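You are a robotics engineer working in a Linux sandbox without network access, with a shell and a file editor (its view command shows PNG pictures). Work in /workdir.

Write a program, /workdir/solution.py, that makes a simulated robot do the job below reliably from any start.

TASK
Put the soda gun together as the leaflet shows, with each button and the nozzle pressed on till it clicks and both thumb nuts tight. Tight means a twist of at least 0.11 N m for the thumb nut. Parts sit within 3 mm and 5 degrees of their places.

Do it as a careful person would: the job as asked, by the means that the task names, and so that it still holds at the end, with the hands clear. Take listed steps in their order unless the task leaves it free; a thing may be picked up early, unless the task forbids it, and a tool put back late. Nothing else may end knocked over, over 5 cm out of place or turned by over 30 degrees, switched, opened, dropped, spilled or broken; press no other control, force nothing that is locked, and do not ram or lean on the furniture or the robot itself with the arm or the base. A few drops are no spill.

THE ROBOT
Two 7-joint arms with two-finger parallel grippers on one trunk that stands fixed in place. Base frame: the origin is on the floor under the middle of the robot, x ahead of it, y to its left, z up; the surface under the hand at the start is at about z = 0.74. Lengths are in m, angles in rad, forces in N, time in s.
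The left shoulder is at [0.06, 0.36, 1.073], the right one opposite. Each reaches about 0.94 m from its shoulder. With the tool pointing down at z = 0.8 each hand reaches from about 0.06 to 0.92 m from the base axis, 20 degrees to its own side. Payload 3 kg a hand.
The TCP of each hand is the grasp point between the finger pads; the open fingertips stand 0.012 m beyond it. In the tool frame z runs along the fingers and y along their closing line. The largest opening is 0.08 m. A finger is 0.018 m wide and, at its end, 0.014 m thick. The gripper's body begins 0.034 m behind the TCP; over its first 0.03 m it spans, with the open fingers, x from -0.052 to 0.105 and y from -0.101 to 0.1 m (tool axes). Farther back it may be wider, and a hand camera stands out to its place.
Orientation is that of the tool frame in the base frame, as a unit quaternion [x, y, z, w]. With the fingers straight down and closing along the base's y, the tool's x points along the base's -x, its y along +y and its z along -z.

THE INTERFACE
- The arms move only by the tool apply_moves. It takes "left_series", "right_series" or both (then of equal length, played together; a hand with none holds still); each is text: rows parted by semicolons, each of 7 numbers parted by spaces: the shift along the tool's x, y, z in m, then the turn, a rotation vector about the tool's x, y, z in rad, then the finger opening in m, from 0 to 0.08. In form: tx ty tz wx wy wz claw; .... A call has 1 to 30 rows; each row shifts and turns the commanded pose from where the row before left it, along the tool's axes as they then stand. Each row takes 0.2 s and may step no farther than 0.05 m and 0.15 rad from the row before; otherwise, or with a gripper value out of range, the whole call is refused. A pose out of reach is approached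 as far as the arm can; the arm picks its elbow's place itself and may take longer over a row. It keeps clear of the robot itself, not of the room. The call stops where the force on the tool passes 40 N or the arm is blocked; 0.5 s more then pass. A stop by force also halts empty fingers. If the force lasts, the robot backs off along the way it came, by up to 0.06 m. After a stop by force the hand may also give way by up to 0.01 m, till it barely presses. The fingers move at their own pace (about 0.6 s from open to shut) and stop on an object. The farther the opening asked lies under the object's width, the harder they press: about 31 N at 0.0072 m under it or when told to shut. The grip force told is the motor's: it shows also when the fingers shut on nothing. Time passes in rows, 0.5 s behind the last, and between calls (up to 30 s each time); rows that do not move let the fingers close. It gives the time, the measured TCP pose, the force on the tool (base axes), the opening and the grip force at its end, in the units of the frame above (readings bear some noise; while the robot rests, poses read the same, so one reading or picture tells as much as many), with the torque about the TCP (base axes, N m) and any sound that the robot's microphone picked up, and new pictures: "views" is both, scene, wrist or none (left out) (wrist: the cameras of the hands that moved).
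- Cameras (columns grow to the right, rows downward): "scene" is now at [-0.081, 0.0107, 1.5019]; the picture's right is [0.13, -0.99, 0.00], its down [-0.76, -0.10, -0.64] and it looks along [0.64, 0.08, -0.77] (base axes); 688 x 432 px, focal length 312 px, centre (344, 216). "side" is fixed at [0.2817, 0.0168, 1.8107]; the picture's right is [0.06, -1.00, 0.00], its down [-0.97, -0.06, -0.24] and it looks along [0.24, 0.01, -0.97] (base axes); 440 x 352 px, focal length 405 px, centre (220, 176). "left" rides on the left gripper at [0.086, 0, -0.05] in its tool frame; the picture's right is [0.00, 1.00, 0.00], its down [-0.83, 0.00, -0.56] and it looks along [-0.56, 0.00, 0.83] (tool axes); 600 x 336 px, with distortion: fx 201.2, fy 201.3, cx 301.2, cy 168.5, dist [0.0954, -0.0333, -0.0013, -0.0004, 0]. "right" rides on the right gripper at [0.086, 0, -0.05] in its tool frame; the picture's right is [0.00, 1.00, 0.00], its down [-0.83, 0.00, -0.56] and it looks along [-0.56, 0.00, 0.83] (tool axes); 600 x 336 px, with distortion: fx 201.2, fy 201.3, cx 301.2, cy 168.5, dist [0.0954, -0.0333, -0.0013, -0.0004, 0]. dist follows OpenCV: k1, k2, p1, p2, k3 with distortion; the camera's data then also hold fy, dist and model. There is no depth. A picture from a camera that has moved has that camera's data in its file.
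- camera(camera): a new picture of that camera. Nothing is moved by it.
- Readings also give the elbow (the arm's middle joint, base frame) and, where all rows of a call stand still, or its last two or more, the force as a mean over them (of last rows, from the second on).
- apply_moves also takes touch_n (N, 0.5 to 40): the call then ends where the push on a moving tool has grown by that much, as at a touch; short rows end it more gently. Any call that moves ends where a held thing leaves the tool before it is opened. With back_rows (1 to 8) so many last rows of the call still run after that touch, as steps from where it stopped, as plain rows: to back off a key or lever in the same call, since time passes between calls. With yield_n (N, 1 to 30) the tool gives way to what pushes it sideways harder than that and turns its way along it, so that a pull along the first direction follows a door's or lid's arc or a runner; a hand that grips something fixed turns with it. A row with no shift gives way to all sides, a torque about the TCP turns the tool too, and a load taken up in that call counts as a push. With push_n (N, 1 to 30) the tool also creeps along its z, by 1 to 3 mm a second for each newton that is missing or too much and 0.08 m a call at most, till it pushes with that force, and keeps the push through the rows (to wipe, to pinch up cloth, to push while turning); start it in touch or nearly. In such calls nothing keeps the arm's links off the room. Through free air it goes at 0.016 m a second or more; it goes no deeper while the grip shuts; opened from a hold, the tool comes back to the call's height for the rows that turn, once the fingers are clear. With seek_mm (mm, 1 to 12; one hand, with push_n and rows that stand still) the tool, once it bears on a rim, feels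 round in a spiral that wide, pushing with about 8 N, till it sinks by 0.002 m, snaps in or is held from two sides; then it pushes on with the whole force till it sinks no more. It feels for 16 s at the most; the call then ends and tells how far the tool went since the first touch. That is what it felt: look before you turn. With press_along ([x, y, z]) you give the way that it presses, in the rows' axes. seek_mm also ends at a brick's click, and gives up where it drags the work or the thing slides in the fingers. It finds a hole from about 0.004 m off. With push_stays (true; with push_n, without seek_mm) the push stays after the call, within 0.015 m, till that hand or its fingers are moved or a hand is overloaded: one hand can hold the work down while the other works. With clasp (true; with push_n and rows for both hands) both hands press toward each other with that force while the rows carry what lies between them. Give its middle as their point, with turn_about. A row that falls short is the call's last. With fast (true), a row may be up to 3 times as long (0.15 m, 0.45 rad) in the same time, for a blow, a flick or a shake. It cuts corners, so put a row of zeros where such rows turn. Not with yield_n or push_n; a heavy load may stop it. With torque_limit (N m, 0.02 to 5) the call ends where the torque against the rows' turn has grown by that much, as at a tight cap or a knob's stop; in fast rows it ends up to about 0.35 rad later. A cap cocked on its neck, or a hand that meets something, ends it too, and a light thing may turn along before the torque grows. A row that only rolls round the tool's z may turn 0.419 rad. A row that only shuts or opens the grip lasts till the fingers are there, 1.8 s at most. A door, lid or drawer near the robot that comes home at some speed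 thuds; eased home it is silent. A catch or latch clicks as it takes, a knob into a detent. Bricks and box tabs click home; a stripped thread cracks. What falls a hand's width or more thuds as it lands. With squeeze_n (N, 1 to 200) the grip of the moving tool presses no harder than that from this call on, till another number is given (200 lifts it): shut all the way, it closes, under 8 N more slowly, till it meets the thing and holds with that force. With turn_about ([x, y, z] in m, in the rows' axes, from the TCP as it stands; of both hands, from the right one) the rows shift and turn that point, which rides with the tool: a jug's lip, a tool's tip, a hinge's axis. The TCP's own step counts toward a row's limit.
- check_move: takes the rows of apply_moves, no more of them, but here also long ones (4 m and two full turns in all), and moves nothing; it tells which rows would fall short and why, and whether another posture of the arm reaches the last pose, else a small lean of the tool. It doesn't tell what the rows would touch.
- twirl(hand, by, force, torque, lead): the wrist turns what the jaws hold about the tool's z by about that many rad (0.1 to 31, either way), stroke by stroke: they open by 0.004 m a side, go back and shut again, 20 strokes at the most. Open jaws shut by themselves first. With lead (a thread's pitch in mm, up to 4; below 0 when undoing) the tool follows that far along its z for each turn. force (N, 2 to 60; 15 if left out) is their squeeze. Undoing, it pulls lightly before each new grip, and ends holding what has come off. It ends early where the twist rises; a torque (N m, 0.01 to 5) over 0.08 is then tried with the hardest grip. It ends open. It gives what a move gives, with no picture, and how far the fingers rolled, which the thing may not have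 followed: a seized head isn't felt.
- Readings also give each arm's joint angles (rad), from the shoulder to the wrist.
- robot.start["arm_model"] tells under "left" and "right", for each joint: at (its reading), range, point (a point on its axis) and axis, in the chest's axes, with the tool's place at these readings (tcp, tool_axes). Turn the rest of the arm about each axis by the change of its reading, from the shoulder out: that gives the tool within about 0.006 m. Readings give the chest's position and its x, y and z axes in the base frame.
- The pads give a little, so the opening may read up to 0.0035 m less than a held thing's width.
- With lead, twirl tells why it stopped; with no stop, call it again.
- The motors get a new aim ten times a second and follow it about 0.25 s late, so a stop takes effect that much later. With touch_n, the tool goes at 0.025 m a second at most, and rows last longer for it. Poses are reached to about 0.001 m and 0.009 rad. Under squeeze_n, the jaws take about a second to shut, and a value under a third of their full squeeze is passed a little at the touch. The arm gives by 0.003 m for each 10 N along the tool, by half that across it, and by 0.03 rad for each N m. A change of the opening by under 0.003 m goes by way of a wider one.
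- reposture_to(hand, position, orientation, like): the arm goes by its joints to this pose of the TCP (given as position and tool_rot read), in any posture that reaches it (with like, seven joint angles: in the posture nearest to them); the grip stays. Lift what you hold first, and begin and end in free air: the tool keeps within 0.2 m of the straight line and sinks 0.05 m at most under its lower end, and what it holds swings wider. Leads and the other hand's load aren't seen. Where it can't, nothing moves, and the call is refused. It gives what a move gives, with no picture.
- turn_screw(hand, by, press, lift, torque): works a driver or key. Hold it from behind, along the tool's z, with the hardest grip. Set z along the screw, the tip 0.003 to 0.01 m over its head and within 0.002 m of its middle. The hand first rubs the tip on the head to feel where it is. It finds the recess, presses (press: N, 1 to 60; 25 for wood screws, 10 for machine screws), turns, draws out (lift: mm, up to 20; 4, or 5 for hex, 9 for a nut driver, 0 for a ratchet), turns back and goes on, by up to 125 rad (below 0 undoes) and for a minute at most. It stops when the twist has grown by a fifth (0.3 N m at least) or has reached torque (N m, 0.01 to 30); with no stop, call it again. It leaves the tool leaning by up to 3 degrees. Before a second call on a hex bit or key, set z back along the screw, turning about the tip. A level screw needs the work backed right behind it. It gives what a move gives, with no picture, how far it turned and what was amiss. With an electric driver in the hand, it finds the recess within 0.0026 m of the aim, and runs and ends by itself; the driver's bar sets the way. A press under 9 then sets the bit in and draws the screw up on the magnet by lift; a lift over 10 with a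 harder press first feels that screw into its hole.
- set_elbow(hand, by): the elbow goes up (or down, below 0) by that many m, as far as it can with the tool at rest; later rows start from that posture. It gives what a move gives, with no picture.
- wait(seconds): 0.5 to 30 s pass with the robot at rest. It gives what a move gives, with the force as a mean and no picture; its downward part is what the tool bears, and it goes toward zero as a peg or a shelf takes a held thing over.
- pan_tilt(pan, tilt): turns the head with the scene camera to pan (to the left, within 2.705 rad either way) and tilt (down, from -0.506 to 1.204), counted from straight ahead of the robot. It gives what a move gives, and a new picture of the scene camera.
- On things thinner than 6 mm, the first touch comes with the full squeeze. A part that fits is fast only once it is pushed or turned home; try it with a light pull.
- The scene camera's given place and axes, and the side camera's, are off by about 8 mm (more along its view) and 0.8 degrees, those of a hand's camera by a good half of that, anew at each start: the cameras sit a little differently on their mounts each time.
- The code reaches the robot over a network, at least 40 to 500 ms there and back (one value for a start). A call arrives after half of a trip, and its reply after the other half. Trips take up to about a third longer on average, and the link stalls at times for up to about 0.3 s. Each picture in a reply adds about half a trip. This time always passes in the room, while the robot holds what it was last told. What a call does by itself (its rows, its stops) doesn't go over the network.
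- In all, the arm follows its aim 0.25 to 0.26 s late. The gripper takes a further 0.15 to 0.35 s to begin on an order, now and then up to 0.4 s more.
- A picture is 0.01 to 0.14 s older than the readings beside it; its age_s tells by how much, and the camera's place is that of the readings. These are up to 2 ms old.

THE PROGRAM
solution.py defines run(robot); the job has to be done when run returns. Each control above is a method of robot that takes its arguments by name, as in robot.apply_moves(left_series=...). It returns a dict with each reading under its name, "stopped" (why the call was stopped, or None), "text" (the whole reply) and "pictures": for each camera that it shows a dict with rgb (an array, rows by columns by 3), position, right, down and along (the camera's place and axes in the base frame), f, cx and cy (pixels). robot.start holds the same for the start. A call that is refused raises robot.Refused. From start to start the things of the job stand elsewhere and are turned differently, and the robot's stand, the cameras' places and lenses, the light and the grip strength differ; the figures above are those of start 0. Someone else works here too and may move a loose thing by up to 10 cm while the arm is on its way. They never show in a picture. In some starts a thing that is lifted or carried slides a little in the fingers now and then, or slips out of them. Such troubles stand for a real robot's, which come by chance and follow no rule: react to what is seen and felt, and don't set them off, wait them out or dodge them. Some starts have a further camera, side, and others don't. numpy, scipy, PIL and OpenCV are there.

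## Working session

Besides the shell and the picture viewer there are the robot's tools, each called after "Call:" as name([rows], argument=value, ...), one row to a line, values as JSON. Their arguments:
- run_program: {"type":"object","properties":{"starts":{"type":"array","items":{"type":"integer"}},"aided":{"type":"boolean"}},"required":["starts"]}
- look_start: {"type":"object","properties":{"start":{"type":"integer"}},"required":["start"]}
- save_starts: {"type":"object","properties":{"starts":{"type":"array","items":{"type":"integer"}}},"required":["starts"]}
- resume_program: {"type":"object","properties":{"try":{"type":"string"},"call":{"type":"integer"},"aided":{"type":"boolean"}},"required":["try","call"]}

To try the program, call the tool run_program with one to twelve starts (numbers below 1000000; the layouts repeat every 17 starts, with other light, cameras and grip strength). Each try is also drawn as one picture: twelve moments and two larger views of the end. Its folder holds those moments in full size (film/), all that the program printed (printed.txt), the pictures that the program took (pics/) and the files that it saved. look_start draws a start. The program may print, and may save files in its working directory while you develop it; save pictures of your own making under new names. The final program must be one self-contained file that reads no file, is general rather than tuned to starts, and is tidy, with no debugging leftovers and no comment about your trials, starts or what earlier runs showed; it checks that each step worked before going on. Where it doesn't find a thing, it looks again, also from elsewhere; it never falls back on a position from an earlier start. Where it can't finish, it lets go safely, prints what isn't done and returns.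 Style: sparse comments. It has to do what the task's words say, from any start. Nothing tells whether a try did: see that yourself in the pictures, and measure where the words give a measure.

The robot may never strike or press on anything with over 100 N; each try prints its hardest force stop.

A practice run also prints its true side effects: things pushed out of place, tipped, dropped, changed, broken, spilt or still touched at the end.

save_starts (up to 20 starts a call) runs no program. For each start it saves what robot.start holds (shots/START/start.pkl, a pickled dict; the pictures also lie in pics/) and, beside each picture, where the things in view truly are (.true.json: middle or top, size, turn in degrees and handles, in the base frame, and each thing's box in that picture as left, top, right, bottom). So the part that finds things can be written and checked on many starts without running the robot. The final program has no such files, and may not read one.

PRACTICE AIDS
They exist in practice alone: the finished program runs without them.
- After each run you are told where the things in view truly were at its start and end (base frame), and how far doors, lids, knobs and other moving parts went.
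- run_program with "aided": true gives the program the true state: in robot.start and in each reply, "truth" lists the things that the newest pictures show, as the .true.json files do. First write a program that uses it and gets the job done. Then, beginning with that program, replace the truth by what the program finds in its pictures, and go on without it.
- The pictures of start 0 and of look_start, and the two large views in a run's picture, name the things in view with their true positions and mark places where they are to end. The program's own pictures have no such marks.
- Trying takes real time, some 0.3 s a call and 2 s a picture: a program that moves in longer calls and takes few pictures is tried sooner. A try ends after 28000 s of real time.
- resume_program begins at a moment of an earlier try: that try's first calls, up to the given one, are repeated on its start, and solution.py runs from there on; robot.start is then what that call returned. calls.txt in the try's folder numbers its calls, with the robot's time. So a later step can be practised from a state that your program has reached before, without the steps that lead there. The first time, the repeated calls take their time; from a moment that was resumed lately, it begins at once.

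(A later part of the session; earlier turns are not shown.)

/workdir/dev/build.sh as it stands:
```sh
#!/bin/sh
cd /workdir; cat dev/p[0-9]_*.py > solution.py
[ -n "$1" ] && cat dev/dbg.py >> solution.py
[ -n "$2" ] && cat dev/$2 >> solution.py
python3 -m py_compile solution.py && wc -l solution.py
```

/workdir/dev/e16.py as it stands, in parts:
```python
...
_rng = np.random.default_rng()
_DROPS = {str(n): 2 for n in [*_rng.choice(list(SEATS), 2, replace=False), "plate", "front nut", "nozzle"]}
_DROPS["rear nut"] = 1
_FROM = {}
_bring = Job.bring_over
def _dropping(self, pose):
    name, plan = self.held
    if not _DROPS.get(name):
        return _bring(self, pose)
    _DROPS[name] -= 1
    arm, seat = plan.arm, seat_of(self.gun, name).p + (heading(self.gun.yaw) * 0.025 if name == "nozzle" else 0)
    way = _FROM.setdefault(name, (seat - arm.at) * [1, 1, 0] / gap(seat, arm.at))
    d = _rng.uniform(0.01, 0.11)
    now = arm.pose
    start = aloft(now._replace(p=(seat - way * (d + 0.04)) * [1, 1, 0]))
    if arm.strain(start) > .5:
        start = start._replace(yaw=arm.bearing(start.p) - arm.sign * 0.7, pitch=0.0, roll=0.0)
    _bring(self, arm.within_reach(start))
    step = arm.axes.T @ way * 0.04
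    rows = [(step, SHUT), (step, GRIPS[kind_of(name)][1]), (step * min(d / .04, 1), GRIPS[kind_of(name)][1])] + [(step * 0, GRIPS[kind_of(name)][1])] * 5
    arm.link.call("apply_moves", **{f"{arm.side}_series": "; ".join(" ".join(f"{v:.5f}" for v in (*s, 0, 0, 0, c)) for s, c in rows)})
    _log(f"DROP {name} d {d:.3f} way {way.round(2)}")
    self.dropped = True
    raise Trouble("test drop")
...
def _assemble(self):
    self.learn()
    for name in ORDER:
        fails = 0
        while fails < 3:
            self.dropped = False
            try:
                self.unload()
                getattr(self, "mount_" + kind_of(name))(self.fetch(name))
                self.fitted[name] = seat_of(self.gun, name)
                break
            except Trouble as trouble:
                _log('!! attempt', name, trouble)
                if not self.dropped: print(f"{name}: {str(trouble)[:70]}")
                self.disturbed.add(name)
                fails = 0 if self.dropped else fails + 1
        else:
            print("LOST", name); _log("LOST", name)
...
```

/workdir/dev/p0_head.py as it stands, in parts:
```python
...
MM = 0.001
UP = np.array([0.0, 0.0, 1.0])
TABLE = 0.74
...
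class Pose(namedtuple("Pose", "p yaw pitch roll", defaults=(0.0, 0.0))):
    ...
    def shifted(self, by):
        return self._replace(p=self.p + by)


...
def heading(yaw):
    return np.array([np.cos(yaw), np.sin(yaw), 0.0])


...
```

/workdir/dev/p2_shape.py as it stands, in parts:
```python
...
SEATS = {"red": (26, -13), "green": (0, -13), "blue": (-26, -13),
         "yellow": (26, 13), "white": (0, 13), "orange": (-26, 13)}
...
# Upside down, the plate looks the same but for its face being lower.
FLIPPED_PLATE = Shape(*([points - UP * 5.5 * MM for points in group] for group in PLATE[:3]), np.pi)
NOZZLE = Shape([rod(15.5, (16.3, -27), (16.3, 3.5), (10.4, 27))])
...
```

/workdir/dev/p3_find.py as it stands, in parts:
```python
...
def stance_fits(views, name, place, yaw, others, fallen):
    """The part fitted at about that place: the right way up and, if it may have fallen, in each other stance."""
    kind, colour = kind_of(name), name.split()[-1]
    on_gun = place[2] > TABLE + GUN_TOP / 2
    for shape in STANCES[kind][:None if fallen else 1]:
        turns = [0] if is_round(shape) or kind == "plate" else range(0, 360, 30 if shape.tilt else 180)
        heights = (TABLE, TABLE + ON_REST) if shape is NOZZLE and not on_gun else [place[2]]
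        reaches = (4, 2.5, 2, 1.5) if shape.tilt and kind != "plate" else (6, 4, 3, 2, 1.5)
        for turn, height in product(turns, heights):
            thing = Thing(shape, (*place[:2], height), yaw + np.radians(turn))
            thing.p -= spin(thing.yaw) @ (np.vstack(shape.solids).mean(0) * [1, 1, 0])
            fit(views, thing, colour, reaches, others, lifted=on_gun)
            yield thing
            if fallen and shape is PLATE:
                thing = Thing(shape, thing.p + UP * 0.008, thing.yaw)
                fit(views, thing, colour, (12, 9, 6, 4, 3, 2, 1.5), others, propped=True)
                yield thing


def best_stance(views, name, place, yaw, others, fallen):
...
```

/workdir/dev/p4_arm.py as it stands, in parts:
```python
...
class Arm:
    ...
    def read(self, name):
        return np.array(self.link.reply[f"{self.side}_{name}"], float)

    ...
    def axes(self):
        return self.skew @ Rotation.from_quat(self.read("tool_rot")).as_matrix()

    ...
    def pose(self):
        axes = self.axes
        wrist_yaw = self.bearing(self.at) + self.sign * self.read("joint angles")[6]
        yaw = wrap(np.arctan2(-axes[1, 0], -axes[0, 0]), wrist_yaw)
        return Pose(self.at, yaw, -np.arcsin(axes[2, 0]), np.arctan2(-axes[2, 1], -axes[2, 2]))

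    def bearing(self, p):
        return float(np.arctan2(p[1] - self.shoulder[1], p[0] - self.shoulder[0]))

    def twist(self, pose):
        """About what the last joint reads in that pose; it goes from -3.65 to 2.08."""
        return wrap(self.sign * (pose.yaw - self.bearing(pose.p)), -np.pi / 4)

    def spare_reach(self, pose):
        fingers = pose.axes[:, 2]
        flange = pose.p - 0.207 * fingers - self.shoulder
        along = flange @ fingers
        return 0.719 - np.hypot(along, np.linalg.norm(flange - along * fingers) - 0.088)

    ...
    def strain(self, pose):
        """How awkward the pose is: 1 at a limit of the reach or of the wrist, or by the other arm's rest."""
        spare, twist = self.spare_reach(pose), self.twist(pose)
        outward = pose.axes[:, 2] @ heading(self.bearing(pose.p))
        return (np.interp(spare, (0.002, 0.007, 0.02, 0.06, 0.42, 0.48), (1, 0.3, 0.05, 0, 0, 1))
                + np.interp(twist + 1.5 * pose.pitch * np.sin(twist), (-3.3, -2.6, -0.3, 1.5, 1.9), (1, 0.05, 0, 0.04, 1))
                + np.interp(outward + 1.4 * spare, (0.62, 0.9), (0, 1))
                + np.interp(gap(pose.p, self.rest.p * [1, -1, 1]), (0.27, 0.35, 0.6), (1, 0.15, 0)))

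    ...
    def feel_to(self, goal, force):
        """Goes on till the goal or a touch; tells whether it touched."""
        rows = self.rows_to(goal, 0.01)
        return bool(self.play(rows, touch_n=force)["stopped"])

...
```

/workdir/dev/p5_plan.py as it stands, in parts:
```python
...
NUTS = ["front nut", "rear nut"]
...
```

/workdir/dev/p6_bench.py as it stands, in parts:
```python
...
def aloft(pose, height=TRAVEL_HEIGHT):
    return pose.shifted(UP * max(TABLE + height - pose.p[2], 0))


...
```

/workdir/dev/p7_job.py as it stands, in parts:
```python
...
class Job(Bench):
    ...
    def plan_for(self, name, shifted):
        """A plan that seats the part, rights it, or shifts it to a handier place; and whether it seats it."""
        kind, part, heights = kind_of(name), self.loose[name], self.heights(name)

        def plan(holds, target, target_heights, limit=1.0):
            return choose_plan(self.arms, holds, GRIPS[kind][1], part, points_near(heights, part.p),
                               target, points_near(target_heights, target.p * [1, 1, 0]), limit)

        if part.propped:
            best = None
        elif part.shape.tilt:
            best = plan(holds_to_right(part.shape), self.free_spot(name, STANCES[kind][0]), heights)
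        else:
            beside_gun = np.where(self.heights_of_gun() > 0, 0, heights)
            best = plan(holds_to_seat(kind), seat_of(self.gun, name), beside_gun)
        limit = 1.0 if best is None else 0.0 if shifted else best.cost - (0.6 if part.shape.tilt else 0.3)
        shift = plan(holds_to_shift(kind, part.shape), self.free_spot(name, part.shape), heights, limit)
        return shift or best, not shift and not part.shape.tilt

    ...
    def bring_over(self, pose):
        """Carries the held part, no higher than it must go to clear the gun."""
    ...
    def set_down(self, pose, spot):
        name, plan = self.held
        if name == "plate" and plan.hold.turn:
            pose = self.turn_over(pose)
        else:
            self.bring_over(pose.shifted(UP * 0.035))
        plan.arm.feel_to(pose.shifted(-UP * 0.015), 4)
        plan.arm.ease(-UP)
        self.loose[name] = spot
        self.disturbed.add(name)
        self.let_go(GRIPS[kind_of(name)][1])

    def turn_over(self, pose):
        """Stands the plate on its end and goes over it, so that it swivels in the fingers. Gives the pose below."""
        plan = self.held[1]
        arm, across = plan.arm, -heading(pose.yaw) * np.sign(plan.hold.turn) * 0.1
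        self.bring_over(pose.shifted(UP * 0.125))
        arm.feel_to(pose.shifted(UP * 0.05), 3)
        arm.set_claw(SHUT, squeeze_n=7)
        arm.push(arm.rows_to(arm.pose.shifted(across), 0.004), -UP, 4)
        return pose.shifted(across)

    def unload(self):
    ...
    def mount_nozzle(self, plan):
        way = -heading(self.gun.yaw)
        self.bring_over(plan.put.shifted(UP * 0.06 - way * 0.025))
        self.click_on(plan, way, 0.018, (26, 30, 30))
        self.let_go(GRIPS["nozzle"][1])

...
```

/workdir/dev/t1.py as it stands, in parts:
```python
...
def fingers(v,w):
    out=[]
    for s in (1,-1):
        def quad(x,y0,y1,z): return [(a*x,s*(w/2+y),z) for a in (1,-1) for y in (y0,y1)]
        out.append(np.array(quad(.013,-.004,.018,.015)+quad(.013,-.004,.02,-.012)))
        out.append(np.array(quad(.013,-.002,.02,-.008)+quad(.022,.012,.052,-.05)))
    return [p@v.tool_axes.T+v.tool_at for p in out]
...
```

```bash
cd /workdir; for s in 17 23 20 30; do echo == $s; sed -n '/<< learn/,$p' runs/029_start$s/log.txt | tail -n +2 | grep -v "truth" | awk '/^#/ && !/touch_n|push_n|squeeze|stopped|force|blocked/ {next} {print}' | cut -c1-210 | head -60; done
```

```text
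== 17
>> plan_for plate
<< plan_for plate cost 0.63 right (0.045, 0.0167, -0.85, 0.0, 1.35) take [496.0, -94.5, 16.7] 0.77 put [412.6, 36.6, 16.7] 2.27 direct False
>> approach plate
#57 t120 r apply 3 {'touch_n': 8} p[497.1, -92.6, 46.8] F[0.3, -0.5, 0.0] w80.1 g0 m0.0 j0.3 e-0.23  
#58 t120 r apply 2 {'touch_n': 8} p[496.4, -95.6, 44.8] F[-0.5, -0.4, -0.1] w80.1 g0 m0.0 j0.3 e-0.23  
#59 t121 r apply 2 {'touch_n': 8} p[496.4, -95.6, 45.8] F[0.3, -0.1, -0.7] w80.1 g0 m0.0 j0.3 e-0.24  
   plate [0.462, -0.129, 0.744] tilt 0 yaw 44.0
<< approach plate True
>> grasp plate
#61 t124 r apply 2 {'touch_n': 8} p[496.8, -94.8, 15.2] F[0.3, 1.0, 0.4] w80.1 g0 m0.03 j0.3 e-0.23  
#62 t126 r apply 3 {'squeeze_n': 200} p[496.9, -94.8, 15.3] F[-0.9, 0.2, 0.9] w57.9 g25 m0.04 j0.3 e-0.23  
>> set_down
#69 t141 r apply 9 {'touch_n': 3, 'views': 'wrist'} p[413.4, 36.4, 113.7] F[0.2, -0.7, 0.8] w57.9 g25 m-0.01 j0.5 e-0.27   4 (right hand): the force on the tool changed by as much as was asked
   plate [0.414, 0.036, 0.804] tilt 77 yaw 131.0
#70 t142 r apply 3 {'squeeze_n': 7, 'views': 'wrist'} p[413.5, 36.4, 113.6] F[-0.4, 0.0, -0.4] w57.6 g8 m-0.01 j0.5 e-0.27  
   plate [0.414, 0.036, 0.804] tilt 77 yaw 131.0
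#71 t148 r apply 27 {'push_n': 4, 'views': 'wrist'} p[477.7, -40.2, 102.4] F[0.7, -0.6, 1.9] w57.6 g8 m0.0 j0.4 e-0.30  
   plate [0.457, -0.015, 0.801] tilt 117 yaw -51.0
#72 t153 r apply 12 {'touch_n': 4, 'views': 'wrist'} p[476.7, -40.2, 15.2] F[0.9, 0.9, -0.8] w57.6 g8 m-0.04 j0.4 e-0.28  e tool passed its limit at 40 N (the readings are from after the stop)
   plate [0.439, 0.004, 0.755] tilt 171 yaw -50.0
>> plan_for plate
<< plan_for plate cost 0.21 left (0.0, 0.015, 0.0, 0.0, 0.0) take [440.0, 4.0, 15.0] 4.71 put [682.2, 20.1, 81.0] 4.71 direct True
>> sight plate
   plate [0.441, 0.003, 0.744] tilt 180 yaw -50.0
   plate [0.441, 0.003, 0.744] tilt 180 yaw -50.0
<< sight True [440.1, 2.3, 0.0] yaw 130 tilt 180
>> plan_for plate
<< plan_for plate cost 0.61 right (-0.045, 0.0168, 0.5, 0.0, -1.35) take [470.6, -34.0, 16.8] 2.27 put [466.5, -27.6, 16.8] 2.27 direct False
>> sight plate
   plate [0.441, 0.003, 0.744] tilt 180 yaw -50.0
   plate [0.441, 0.003, 0.744] tilt 180 yaw -50.0
<< sight True [439.8, 3.4, 0.0] yaw 130 tilt 180
>> approach plate
#102 t208 r apply 3 {'touch_n': 8} p[471.9, -32.6, 46.8] F[0.9, 0.4, -0.6] w80.0 g0 m0.02 j0.4 e-0.29  
#103 t209 r apply 2 {'touch_n': 8} p[471.5, -33.5, 45.3] F[-1.1, 0.0, 0.3] w80.0 g0 m0.0 j0.4 e-0.29  
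   plate [0.441, 0.003, 0.744] tilt 180 yaw -50.0
<< approach plate True
>> grasp plate
#105 t212 r apply 2 {'touch_n': 8} p[471.9, -31.9, 15.2] F[0.4, -1.5, -0.2] w80.0 g0 m0.01 j0.4 e-0.29  
#106 t213 r apply 2 {'touch_n': 8} p[470.8, -32.8, 16.0] F[0.0, -0.6, 0.9] w80.0 g0 m0.03 j0.4 e-0.29  
#107 t215 r apply 3 {'squeeze_n': 200} p[470.8, -32.8, 15.9] F[-0.1, 0.6, 0.5] w57.6 g25 m0.03 j0.4 e-0.29  
#108 t217 r apply 3 {'touch_n': 5} p[476.5, -41.2, 33.1] F[0.2, -0.1, -0.8] w57.6 g25 m0.0 j0.4 e-0.29  
>> set_down
#115 t230 r apply 9 {'touch_n': 3, 'views': 'wrist'} p[466.8, -27.4, 113.5] F[0.8, 0.8, -0.1] w57.6 g25 m-0.01 j-0.4 e-0.17   4 (right hand): the force on the tool changed by as much as was asked
   plate [0.467, -0.028, 0.805] tilt 103 yaw -51.0
#116 t232 r apply 3 {'squeeze_n': 7, 'views': 'wrist'} p[466.8, -27.3, 113.5] F[0.4, 0.3, 0.3] w57.6 g8 m-0.02 j-0.4 e-0.17  
   plate [0.467, -0.028, 0.805] tilt 103 yaw -51.0
#117 t238 r apply 27 {'push_n': 4, 'views': 'wrist'} p[402.7, 49.0, 103.6] F[-0.1, 0.4, 0.8] w57.6 g8 m0.02 j-0.3 e-0.14  
   plate [0.422, 0.026, 0.801] tilt 67 yaw 130.0
#118 t242 r apply 12 {'touch_n': 4, 'views': 'wrist'} p[403.2, 48.2, 14.7] F[-0.3, 0.3, -0.2] w57.6 g8 m-0.01 j-0.2 e-0.10  11 (right hand): the force on the tool changed by as much as was asked
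   plate [0.442, 0.003, 0.753] tilt 9 yaw 130.0
>> plan_for plate
<< plan_for plate cost 0.21 left (0.0, 0.015, 0.0, 0.0, 0.0) take [440.0, 4.0, 15.0] 4.71 put [682.2, 20.1, 81.0] 4.71 direct True
>> sight plate
   plate [0.441, 0.003, 0.744] tilt 0 yaw 130.0
   plate [0.441, 0.003, 0.744] tilt 0 yaw 130.0
<< sight True [440.2, 2.4, 0.0] yaw 130 tilt 0
>> plan_for plate
<< plan_for plate cost 0.21 left (0.0, 0.015, 0.0, 0.0, 0.0) take [440.2, 2.4, 15.0] 5.41 put [682.2, 20.1, 81.0] 4.71 direct True
>> sight plate
== 23
>> plan_for plate
<< plan_for plate cost 0.50 right (-0.045, 0.0168, 0.5, 0.0, -1.35) take [469.0, -354.6, 16.8] 1.92 put [486.6, -83.7, 16.8] 2.09 direct False
>> approach plate
#58 t124 r apply 3 {'touch_n': 8} p[471.2, -351.6, 45.6] F[-0.1, 0.6, -0.1] w80.1 g0 m0.0 j-0.1 e-0.36  
#59 t125 r apply 2 {'touch_n': 8} p[468.2, -353.4, 45.5] F[0.0, 0.8, -0.2] w80.1 g0 m-0.02 j-0.2 e-0.36  
   plate [0.453, -0.31, 0.744] tilt 0 yaw -70.0
<< approach plate False
>> grasp plate
#61 t128 r apply 2 {'touch_n': 8} p[468.8, -354.9, 16.1] F[0.7, 0.8, -1.0] w80.1 g0 m0.0 j-0.1 e-0.36  
#62 t129 r apply 2 {'touch_n': 8} p[469.1, -352.9, 15.3] F[-0.9, 0.3, 0.0] w80.1 g0 m0.02 j-0.1 e-0.36  
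#63 t131 r apply 3 {'squeeze_n': 200} p[469.1, -352.9, 15.2] F[0.1, 0.7, 0.3] w57.7 g36 m0.0 j-0.1 e-0.36  
>> set_down
#70 t147 r apply 9 {'touch_n': 3, 'views': 'wrist'} p[486.5, -81.7, 111.8] F[0.8, 0.4, 0.2] w57.7 g36 m0.02 j-0.4 e-0.17   4 (right hand): the force on the tool changed by as much as was asked
   plate [0.487, -0.082, 0.804] tilt 77 yaw -60.0
#71 t148 r apply 3 {'squeeze_n': 7, 'views': 'wrist'} p[486.7, -80.6, 111.9] F[0.1, -0.4, 0.9] w57.8 g8 m-0.03 j-0.4 e-0.17  
   plate [0.487, -0.081, 0.804] tilt 77 yaw -60.0
#72 t154 r apply 27 {'push_n': 4, 'views': 'wrist'} p[436.6, 5.9, 104.5] F[-0.7, 0.7, 1.2] w57.8 g8 m-0.04 j-0.3 e-0.14  
   plate [0.451, -0.02, 0.803] tilt 113 yaw 120.0
#73 t159 r apply 12 {'touch_n': 4, 'views': 'wrist'} p[436.3, 3.2, 14.7] F[-0.1, 1.0, 1.4] w57.8 g9 m0.03 j-0.3 e-0.10  11 (right hand): the force on the tool changed by as much as was asked
   plate [0.465, -0.047, 0.755] tilt 171 yaw 120.0
>> plan_for plate
<< plan_for plate cost 0.20 right (0.0, 0.015, 0.0, 0.0, 0.0) take [466.0, -48.0, 15.0] 1.57 put [633.1, -30.3, 81.0] 1.57 direct True
>> sight plate
   plate [0.465, -0.046, 0.744] tilt 180 yaw 120.0
   plate [0.465, -0.046, 0.744] tilt 180 yaw 120.0
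<< sight True [465.1, -46.3, -4.7] yaw 120 tilt 1000
>> plan_for plate
<< plan_for plate cost 0.23 right (0.0, 0.015, 0.0, 0.0, 0.0) take [465.1, -46.3, 15.0] 2.10 put [466.0, -48.0, 15.0] 1.57 direct False
>> sight plate
   plate [0.465, -0.046, 0.744] tilt 180 yaw 120.0
   plate [0.465, -0.046, 0.744] tilt 180 yaw 120.0
<< sight True [465.3, -46.3, -4.5] yaw 120 tilt 1000
>> approach plate
#86 t184 r apply 3 {'touch_n': 8} p[466.3, -45.8, 46.2] F[0.4, 0.2, 0.3] w79.9 g0 m0.0 j-0.2 e-0.21  
#87 t185 r apply 2 {'touch_n': 8} p[465.1, -44.5, 43.5] F[0.5, -1.1, 1.0] w79.9 g0 m-0.01 j-0.2 e-0.21  
#88 t186 r apply 2 {'touch_n': 8} p[464.8, -46.1, 43.6] F[-1.0, -0.1, 0.5] w79.9 g0 m0.0 j-0.2 e-0.21  
   plate [0.465, -0.046, 0.744] tilt 180 yaw 120.0
<< approach plate True
>> grasp plate
#90 t189 r apply 2 {'touch_n': 8} p[465.1, -44.2, 16.1] F[-0.6, -0.3, -0.3] w79.9 g0 m0.0 j-0.1 e-0.20  
#91 t190 r apply 2 {'touch_n': 8} p[465.0, -44.3, 12.4] F[-0.3, 0.2, 1.8] w79.9 g0 m0.02 j-0.2 e-0.19  
#92 t191 r apply 2 {'touch_n': 8} p[464.6, -45.4, 13.3] F[0.2, -0.1, -0.3] w79.9 g0 m-0.01 j-0.2 e-0.19  
#93 t193 r apply 3 {'squeeze_n': 200} p[464.6, -45.4, 13.4] F[0.1, 0.1, 0.5] w57.4 g36 m0.02 j-0.2 e-0.19  
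>> set_down
#97 t201 r apply 7 {'touch_n': 4, 'views': 'wrist'} p[466.5, -45.8, 13.2] F[-0.2, -0.8, 0.4] w57.4 g36 m0.04 j-0.2 e-0.19   5 (right hand): the force on the tool changed by as much as was asked
   plate [0.467, -0.047, 0.745] tilt 180 yaw 90.0
>> plan_for plate
<< plan_for plate cost 0.20 right (0.0, 0.015, 0.0, 0.0, 0.0) take [466.0, -48.0, 15.0] 1.57 put [633.1, -30.3, 81.0] 1.57 direct True
>> sight plate
<< sight True [466.6, -47.4, 0.0] yaw 90 tilt 180
>> plan_for plate
<< plan_for plate cost 0.66 right (0.045, 0.0167, -0.85, 0.0, 1.35) take [466.7, 1.4, 16.7] 1.57 put [451.5, -8.0, 16.7] 1.92 direct False
>> sight plate
<< sight True [466.6, -47.3, 0.0] yaw 90 tilt 180
>> approach plate
#114 t233 r apply 3 {'touch_n': 8} p[466.7, 2.8, 46.5] F[-0.3, 0.1, 0.3] w79.6 g0 m-0.01 j0.1 e-0.14  
<< approach plate True
>> grasp plate
#116 t236 r apply 2 {'touch_n': 8} p[467.9, 2.9, 15.4] F[0.2, -0.1, -0.8] w79.6 g0 m0.0 j0.0 e-0.14  
#117 t237 r apply 2 {'touch_n': 8} p[467.8, 2.7, 15.7] F[-0.5, 0.3, -0.9] w79.6 g0 m0.0 j0.1 e-0.13  
== 20
>> plan_for plate
<< plan_for plate cost 0.24 right (0.0, 0.015, 0.0, 0.0, 0.0) take [576.8, -20.8, 15.0] 5.90 put [584.0, 0.0, 15.0] 1.57 direct False
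>> approach plate
#55 t134 r apply 3 {'touch_n': 8} p[577.1, -21.8, 43.4] F[0.4, 0.0, 0.2] w79.7 g0 m-0.03 j0.3 e-0.26  
   plate [0.577, -0.021, 0.744] tilt 0 yaw -23.0
<< approach plate True
>> grasp plate
#57 t137 r apply 2 {'touch_n': 8} p[577.8, -21.4, 13.7] F[-0.8, -0.3, -0.5] w79.7 g0 m0.03 j0.3 e-0.26  
#58 t139 r apply 2 {'touch_n': 8} p[576.4, -21.1, 14.2] F[-0.4, -0.7, -0.4] w79.7 g0 m-0.02 j0.3 e-0.26  
#59 t141 r apply 3 {'squeeze_n': 200} p[576.5, -21.2, 14.1] F[0.5, -0.5, -0.2] w57.7 g32 m-0.01 j0.3 e-0.26  
>> set_down
#65 t153 r apply 7 {'touch_n': 4, 'views': 'wrist'} p[583.9, -0.5, 17.1] F[0.5, -0.4, 0.9] w57.4 g31 m0.0 j0.0 e-0.21   5 (right hand): the force on the tool changed by as much as was asked
   plate [0.584, 0.0, 0.745] tilt 0 yaw 90.0
>> plan_for plate
<< plan_for plate cost 0.54 right (-0.045, 0.0168, 0.5, 0.0, -1.35) take [584.1, -47.4, 16.8] 1.57 put [604.7, -35.7, 16.8] 2.10 direct False
>> approach plate
#74 t168 r apply 3 {'touch_n': 8} p[584.6, -49.5, 46.2] F[-1.2, -0.2, 0.0] w79.2 g0 m0.0 j0.5 e-0.32  
#75 t170 r apply 2 {'touch_n': 8} p[583.9, -48.4, 46.3] F[0.1, 0.1, -0.1] w79.2 g0 m0.03 j0.5 e-0.32  
   plate [0.584, 0.0, 0.744] tilt 0 yaw 90.0
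<< approach plate False
>> grasp plate
#77 t173 r apply 2 {'touch_n': 8} p[583.9, -48.9, 15.3] F[0.7, -0.1, 0.1] w79.2 g0 m0.0 j0.5 e-0.32  
#78 t174 r apply 2 {'touch_n': 8} p[583.6, -47.7, 17.0] F[1.2, 0.1, 0.2] w79.2 g0 m0.0 j0.5 e-0.32  
#79 t176 r apply 2 {'touch_n': 8} p[584.5, -47.9, 15.8] F[-1.6, 0.0, 0.0] w79.2 g0 m-0.01 j0.5 e-0.32  
#80 t177 r apply 3 {'squeeze_n': 200} p[584.4, -48.0, 15.4] F[0.2, 0.6, 0.1] w57.6 g32 m0.0 j0.5 e-0.32  
#81 t179 r apply 4 {'touch_n': 5} p[584.8, -57.5, 32.8] F[0.3, 0.2, -0.9] w57.6 g32 m0.04 j0.5 e-0.32  
>> set_down
#85 t191 r apply 9 {'touch_n': 3, 'views': 'wrist'} p[605.4, -37.2, 113.4] F[0.5, 0.0, -0.7] w57.6 g32 m-0.03 j0.2 e-0.20   4 (right hand): the force on the tool changed by as much as was asked
   plate [0.605, -0.037, 0.804] tilt 77 yaw 120.0
#86 t192 r apply 3 {'squeeze_n': 7, 'views': 'wrist'} p[605.4, -37.3, 113.4] F[0.2, -0.5, -0.1] w58.2 g7 m-0.02 j0.2 e-0.20  
   plate [0.605, -0.037, 0.804] tilt 77 yaw 120.0
#87 t198 r apply 26 {'push_n': 4, 'views': 'wrist'} p[555.7, 48.8, 100.6] F[-0.5, 1.8, 3.0] w58.1 g7 m0.0 j0.2 e-0.16  
   plate [0.572, 0.02, 0.801] tilt 117 yaw -60.0
#88 t203 r apply 12 {'touch_n': 4, 'views': 'wrist'} p[555.7, 49.9, 14.7] F[0.3, -0.3, 1.3] w58.1 g7 m0.01 j0.2 e-0.14  11 (right hand): the force on the tool changed by as much as was asked
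   plate [0.585, 0.0, 0.755] tilt 171 yaw -60.0
>> plan_for plate
<< plan_for plate cost 0.29 left (-0.04, 0.015, 0.0, 0.0, 0.0) take [583.9, 40.0, 15.0] 4.71 put [782.6, 60.5, 81.0] 4.71 direct True
>> sight plate
   plate [0.584, 0.001, 0.744] tilt 180 yaw -60.0
   plate [0.584, 0.001, 0.744] tilt 180 yaw -60.0
<< sight True [583.6, 1.0, 0.0] yaw 120 tilt 180
>> plan_for plate
<< plan_for plate cost 0.55 right (-0.045, 0.0168, 0.5, 0.0, -1.35) take [607.4, -40.0, 16.8] 2.10 put [604.7, -35.7, 16.8] 2.10 direct False
>> sight plate
   plate [0.584, 0.001, 0.744] tilt 180 yaw -60.0
   plate [0.584, 0.001, 0.744] tilt 180 yaw -60.0
<< sight True [584.0, 1.6, 0.0] yaw 120 tilt 180
>> approach plate
#112 t260 r apply 3 {'touch_n': 8} p[605.4, -41.4, 46.0] F[0.3, 0.7, 0.6] w80.0 g0 m-0.01 j0.3 e-0.30  
#113 t262 r apply 2 {'touch_n': 8} p[608.9, -40.4, 45.4] F[-0.4, 0.5, -0.7] w80.0 g0 m0.01 j0.4 e-0.30  
#114 t263 r apply 2 {'touch_n': 8} p[607.8, -40.3, 46.4] F[0.0, 0.5, -0.7] w80.0 g0 m0.01 j0.4 e-0.30  
   plate [0.584, 0.001, 0.744] tilt 180 yaw -60.0
<< approach plate True
>> grasp plate
#116 t266 r apply 2 {'touch_n': 8} p[607.3, -41.6, 16.4] F[-0.5, 0.0, 0.0] w80.0 g0 m0.01 j0.3 e-0.30  
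#117 t268 r apply 2 {'touch_n': 8} p[606.9, -40.4, 15.5] F[-0.1, -0.7, 0.0] w80.0 g0 m0.01 j0.3 e-0.30  
#118 t270 r apply 3 {'squeeze_n': 200} p[607.0, -40.5, 15.5] F[0.3, -0.2, 0.8] w57.3 g32 m0.02 j0.3 e-0.30  
#119 t272 r apply 3 {'touch_n': 5} p[613.2, -47.7, 33.0] F[-0.2, -0.1, -1.9] w57.3 g32 m0.01 j0.3 e-0.30  
>> set_down
#123 t282 r apply 9 {'touch_n': 3, 'views': 'wrist'} p[603.3, -37.0, 114.2] F[-0.2, -0.1, -0.2] w57.3 g31 m0.01 j0.1 e-0.19   4 (right hand): the force on the tool changed by as much as was asked
== 30
>> plan_for plate
<< plan_for plate cost 0.61 right (0.045, 0.0167, -0.85, 0.0, 1.35) take [489.5, -206.0, 16.7] 2.10 put [636.0, 136.6, 16.7] 6.11 direct False
>> approach plate
#61 t129 r apply 3 {'touch_n': 8} p[489.7, -205.0, 44.9] F[0.4, -0.2, 0.0] w80.3 g0 m0.0 j-0.6 e-0.17  
#62 t130 r apply 2 {'touch_n': 8} p[489.6, -205.1, 46.1] F[0.4, -0.2, -0.7] w80.3 g0 m0.01 j-0.6 e-0.17  
   plate [0.515, -0.248, 0.744] tilt 0 yaw -59.0
<< approach plate True
>> grasp plate
#64 t133 r apply 2 {'touch_n': 8} p[489.4, -207.9, 15.2] F[-0.4, -0.1, 0.7] w80.3 g0 m0.0 j-0.6 e-0.14  
#65 t134 r apply 2 {'touch_n': 8} p[491.1, -206.1, 16.4] F[0.2, 0.2, -1.0] w80.3 g0 m0.02 j-0.6 e-0.15  
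#66 t135 r apply 2 {'touch_n': 8} p[490.1, -206.2, 15.3] F[-0.5, 0.5, -0.2] w80.3 g0 m-0.01 j-0.6 e-0.15  
#67 t136 r apply 3 {'squeeze_n': 200} p[490.3, -206.3, 15.2] F[0.5, 0.0, 0.5] w58.0 g22 m0.05 j-0.6 e-0.15  
>> set_down
#68 t139 r apply 10  p[490.4, -207.0, 223.6] F[-0.2, -0.2, -0.1] w0.0 g18 m-0.01 j-0.7 e-0.32 {'heard': 'thud'} stopped in row 10 (right hand): the held thing left the tool
!! set_down the right arm was stopped: stopped in row 10 (right hand): the held thing left the tool; the commanded pose is now the measured one
!! attempt the right arm was stopped: stopped in row 10 (right hand): the held thing left the tool; the commanded pose is now the measured one
>> search plate
   plate [0.514, -0.248, 0.744] tilt 0 yaw -60.0
   plate [0.514, -0.248, 0.744] tilt 0 yaw -60.0
   plate [0.514, -0.248, 0.744] tilt 0 yaw -60.0
   plate [0.514, -0.248, 0.744] tilt 0 yaw -60.0
   plate [0.514, -0.248, 0.744] tilt 0 yaw -60.0
   plate [0.514, -0.248, 0.744] tilt 0 yaw -60.0
   plate [0.514, -0.248, 0.744] tilt 0 yaw -60.0
   plate [0.514, -0.248, 0.744] tilt 0 yaw -60.0
<< search [514.2, -247.9, 0.0] yaw 120 tilt 0
>> plan_for plate
<< plan_for plate cost 0.05 right (0.0, 0.015, 0.0, 0.0, 0.0) take [514.2, -247.9, 15.0] 2.10 put [732.7, -130.2, 81.0] 1.57 direct True
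>> sight plate
   plate [0.514, -0.248, 0.744] tilt 0 yaw -60.0
   plate [0.514, -0.248, 0.744] tilt 0 yaw -60.0
<< sight True [514.1, -248.1, 0.0] yaw 120 tilt 0
>> approach plate
#99 t199 r apply 3 {'touch_n': 8} p[514.9, -248.2, 43.8] F[1.0, 0.2, 0.1] w80.2 g0 m0.03 j0.2 e-0.34  
   plate [0.514, -0.248, 0.744] tilt 0 yaw -60.0
<< approach plate True
>> grasp plate
#101 t202 r apply 2 {'touch_n': 8} p[515.5, -247.0, 13.8] F[-0.3, -1.3, 0.0] w80.2 g0 m0.0 j0.1 e-0.34  
#102 t203 r apply 2 {'touch_n': 8} p[514.4, -247.9, 13.9] F[-0.6, 0.6, -0.4] w80.2 g0 m-0.02 j0.1 e-0.34  
#103 t205 r apply 3 {'squeeze_n': 200} p[514.3, -247.9, 13.9] F[0.8, -0.3, 0.5] w57.8 g22 m0.0 j0.1 e-0.34  
#104 t206 r apply 4 {'touch_n': 5} p[514.0, -248.8, 34.7] F[0.3, 0.1, 0.2] w58.1 g22 m0.0 j0.2 e-0.34  
fetched
#106 t209 r apply 2 {'touch_n': 5} p[514.3, -248.6, 39.4] F[-0.2, -0.3, -1.1] w58.1 g22 m0.0 j0.2 e-0.34  
>> set_down
#107 t211 r apply 5  p[514.2, -248.7, 129.8] F[0.2, 0.3, -0.1] w0.2 g17 m0.03 j0.3 e-0.34  stopped in row 5 (right hand): the held thing left the tool
!! set_down the right arm was stopped: stopped in row 5 (right hand): the held thing left the tool; the commanded pose is now the measured one
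!! attempt the right arm was stopped: stopped in row 5 (right hand): the held thing left the tool; the commanded pose is now the measured one
```

```bash
cd /workdir/dev; python3 - <<'E'
def sub(p, *pairs):
    s=open(p).read()
    for a,b in pairs:
        assert s.count(a)==1,(p,a,s.count(a))
        s=s.replace(a,b)
    open(p,'w').write(s)
sub('p3_find.py',("""others, propped=True)
                yield thing
""","""others, propped=True)
                if thing.lean[2, 2] < np.cos(0.05):
                    yield thing
"""))
sub('p2_shape.py',("UP * 5.5 * MM","UP * 5.2 * MM"))
sub('p7_job.py',("""        if part.propped:
            best = None
""","""        if name == "plate" and (part.propped or part.p[2] > TABLE):
            # Only when it lies flat on the table can its faces be told apart.
            best = None
"""),
("""        return pose.shifted(across)
""","""        arm.feel_to(pose.shifted(across + UP * 0.003), 4)
"""),
("""            pose = self.turn_over(pose)
        else:
            self.bring_over(pose.shifted(UP * 0.035))
        plan.arm.feel_to(pose.shifted(-UP * 0.015), 4)
""","""            self.turn_over(pose)
        else:
            self.bring_over(pose.shifted(UP * 0.035))
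            plan.arm.feel_to(pose.shifted(-UP * 0.015), 4)
"""),
("""so that it swivels in the fingers. Gives the pose below.""","""so that it swivels in the fingers onto its other face."""))
sub('e16.py',("""_DROPS = {str(n): 2 for n in [*_rng.choice(list(SEATS), 2, replace=False), "plate", "front nut", "nozzle"]}
_DROPS["rear nut"] = 1
""","""_DROPS = {str(n): 1 for n in [*_rng.choice(list(SEATS), 4, replace=False), "plate", *NUTS, "nozzle"]}
"""),
("""    start = aloft(now._replace(p=(seat - way * (d + 0.04)) * [1, 1, 0]))
""","""    start = aloft(now._replace(p=(seat - way * (d + 0.025)) * [1, 1, 0]), max(pose.p[2] - TABLE, 0.113 if name in SEATS else 0.13))
"""),
("way * 0.04\n","way * 0.025\n"),("min(d / .04, 1)","min(d / .025, 1)"),("fails < 3","fails < 2"))
E
grep -n "passed its" ../runs/029_start23/log.txt | cut -c1-200
sh build.sh dbg; awk 'length>120' ../dev/p*.py
```

```text
207:#127 t263 r apply 12 {'touch_n': 4, 'views': 'wrist'} p[484.7, -101.5, 15.2] F[-0.3, 0.3, 1.6] w58.1 g8 m0.0 j0.1 e-0.27  e tool passed its limit at 40 N (the readings are from after the stop)
1361 solution.py
                + np.interp(twist + 1.5 * pose.pitch * np.sin(twist), (-3.3, -2.6, -0.3, 1.5, 1.9), (1, 0.05, 0, 0.04, 1))
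```

```bash
cd /workdir/dev; python3 - <<'E'
p='p4_arm.py'; s=open(p).read()
a=s.index("        spare, twist = self.spare_reach(pose), self.twist(pose)\n"); b=s.index("                + np.interp(outward + 1.4")
s=s[:a]+'''        spare, twist = self.spare_reach(pose), self.twist(pose)
        twist += 1.5 * pose.pitch * np.sin(twist)
        outward = pose.axes[:, 2] @ heading(self.bearing(pose.p))
        return (np.interp(spare, (0.002, 0.007, 0.02, 0.06, 0.42, 0.48), (1, 0.3, 0.05, 0, 0, 1))
                + np.interp(twist, (-3.3, -2.6, -0.3, 1.5, 1.9), (1, 0.05, 0, 0.04, 1))
'''+s[b:]
open(p,'w').write(s)
E
sh build.sh dbg; mkdir -p old/v30; cp p*.py old/v30/; cat brief.sh nuts.py
```

```text
1362 solution.py
#!/bin/sh
# troubles and relays of runs
for d in /workdir/runs/$1*; do echo "== $d $(tail -n 1 $d/calls.txt)"; grep -n -E '^!!|direct False|sight False|approach .* False|>> search' $d/log.txt | cut -c1-${2:-170} | head -${3:-14}; done
import sys, glob, re
for d in sorted(glob.glob(f'/workdir/runs/{sys.argv[1]}*/log.txt')):
    out=[]; cur=None
    for l in open(d):
        if l.startswith('>> mount_nut'): cur=[]; out.append(cur)
        m=re.search(r"twirl.* p\[[^,]*, [^,]*, ([\d.]+)\].*'fingers rolled': ([\d.-]+)",l)
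        if m: cur.append((float(m[2]),float(m[1]),'*' if 'asked' in l else ''))
        m=re.search(r"torque_limit.* g(\d+) m([\d.-]+)(.*)",l)
        if m: cur.append((0,0,f'g{m[1]} m{m[2]}'+('!' if len(m[3])>25 else '')))
    print(d.split('/')[-2], ' | '.join(f"{sum(c[0] for c in n):.1f} z{min(c[1] for c in n if c[1])}: "+' '.join(f'{c[0]:.1f}{c[2]}' if c[1] else c[2] for c in n) for n in out if n))
```

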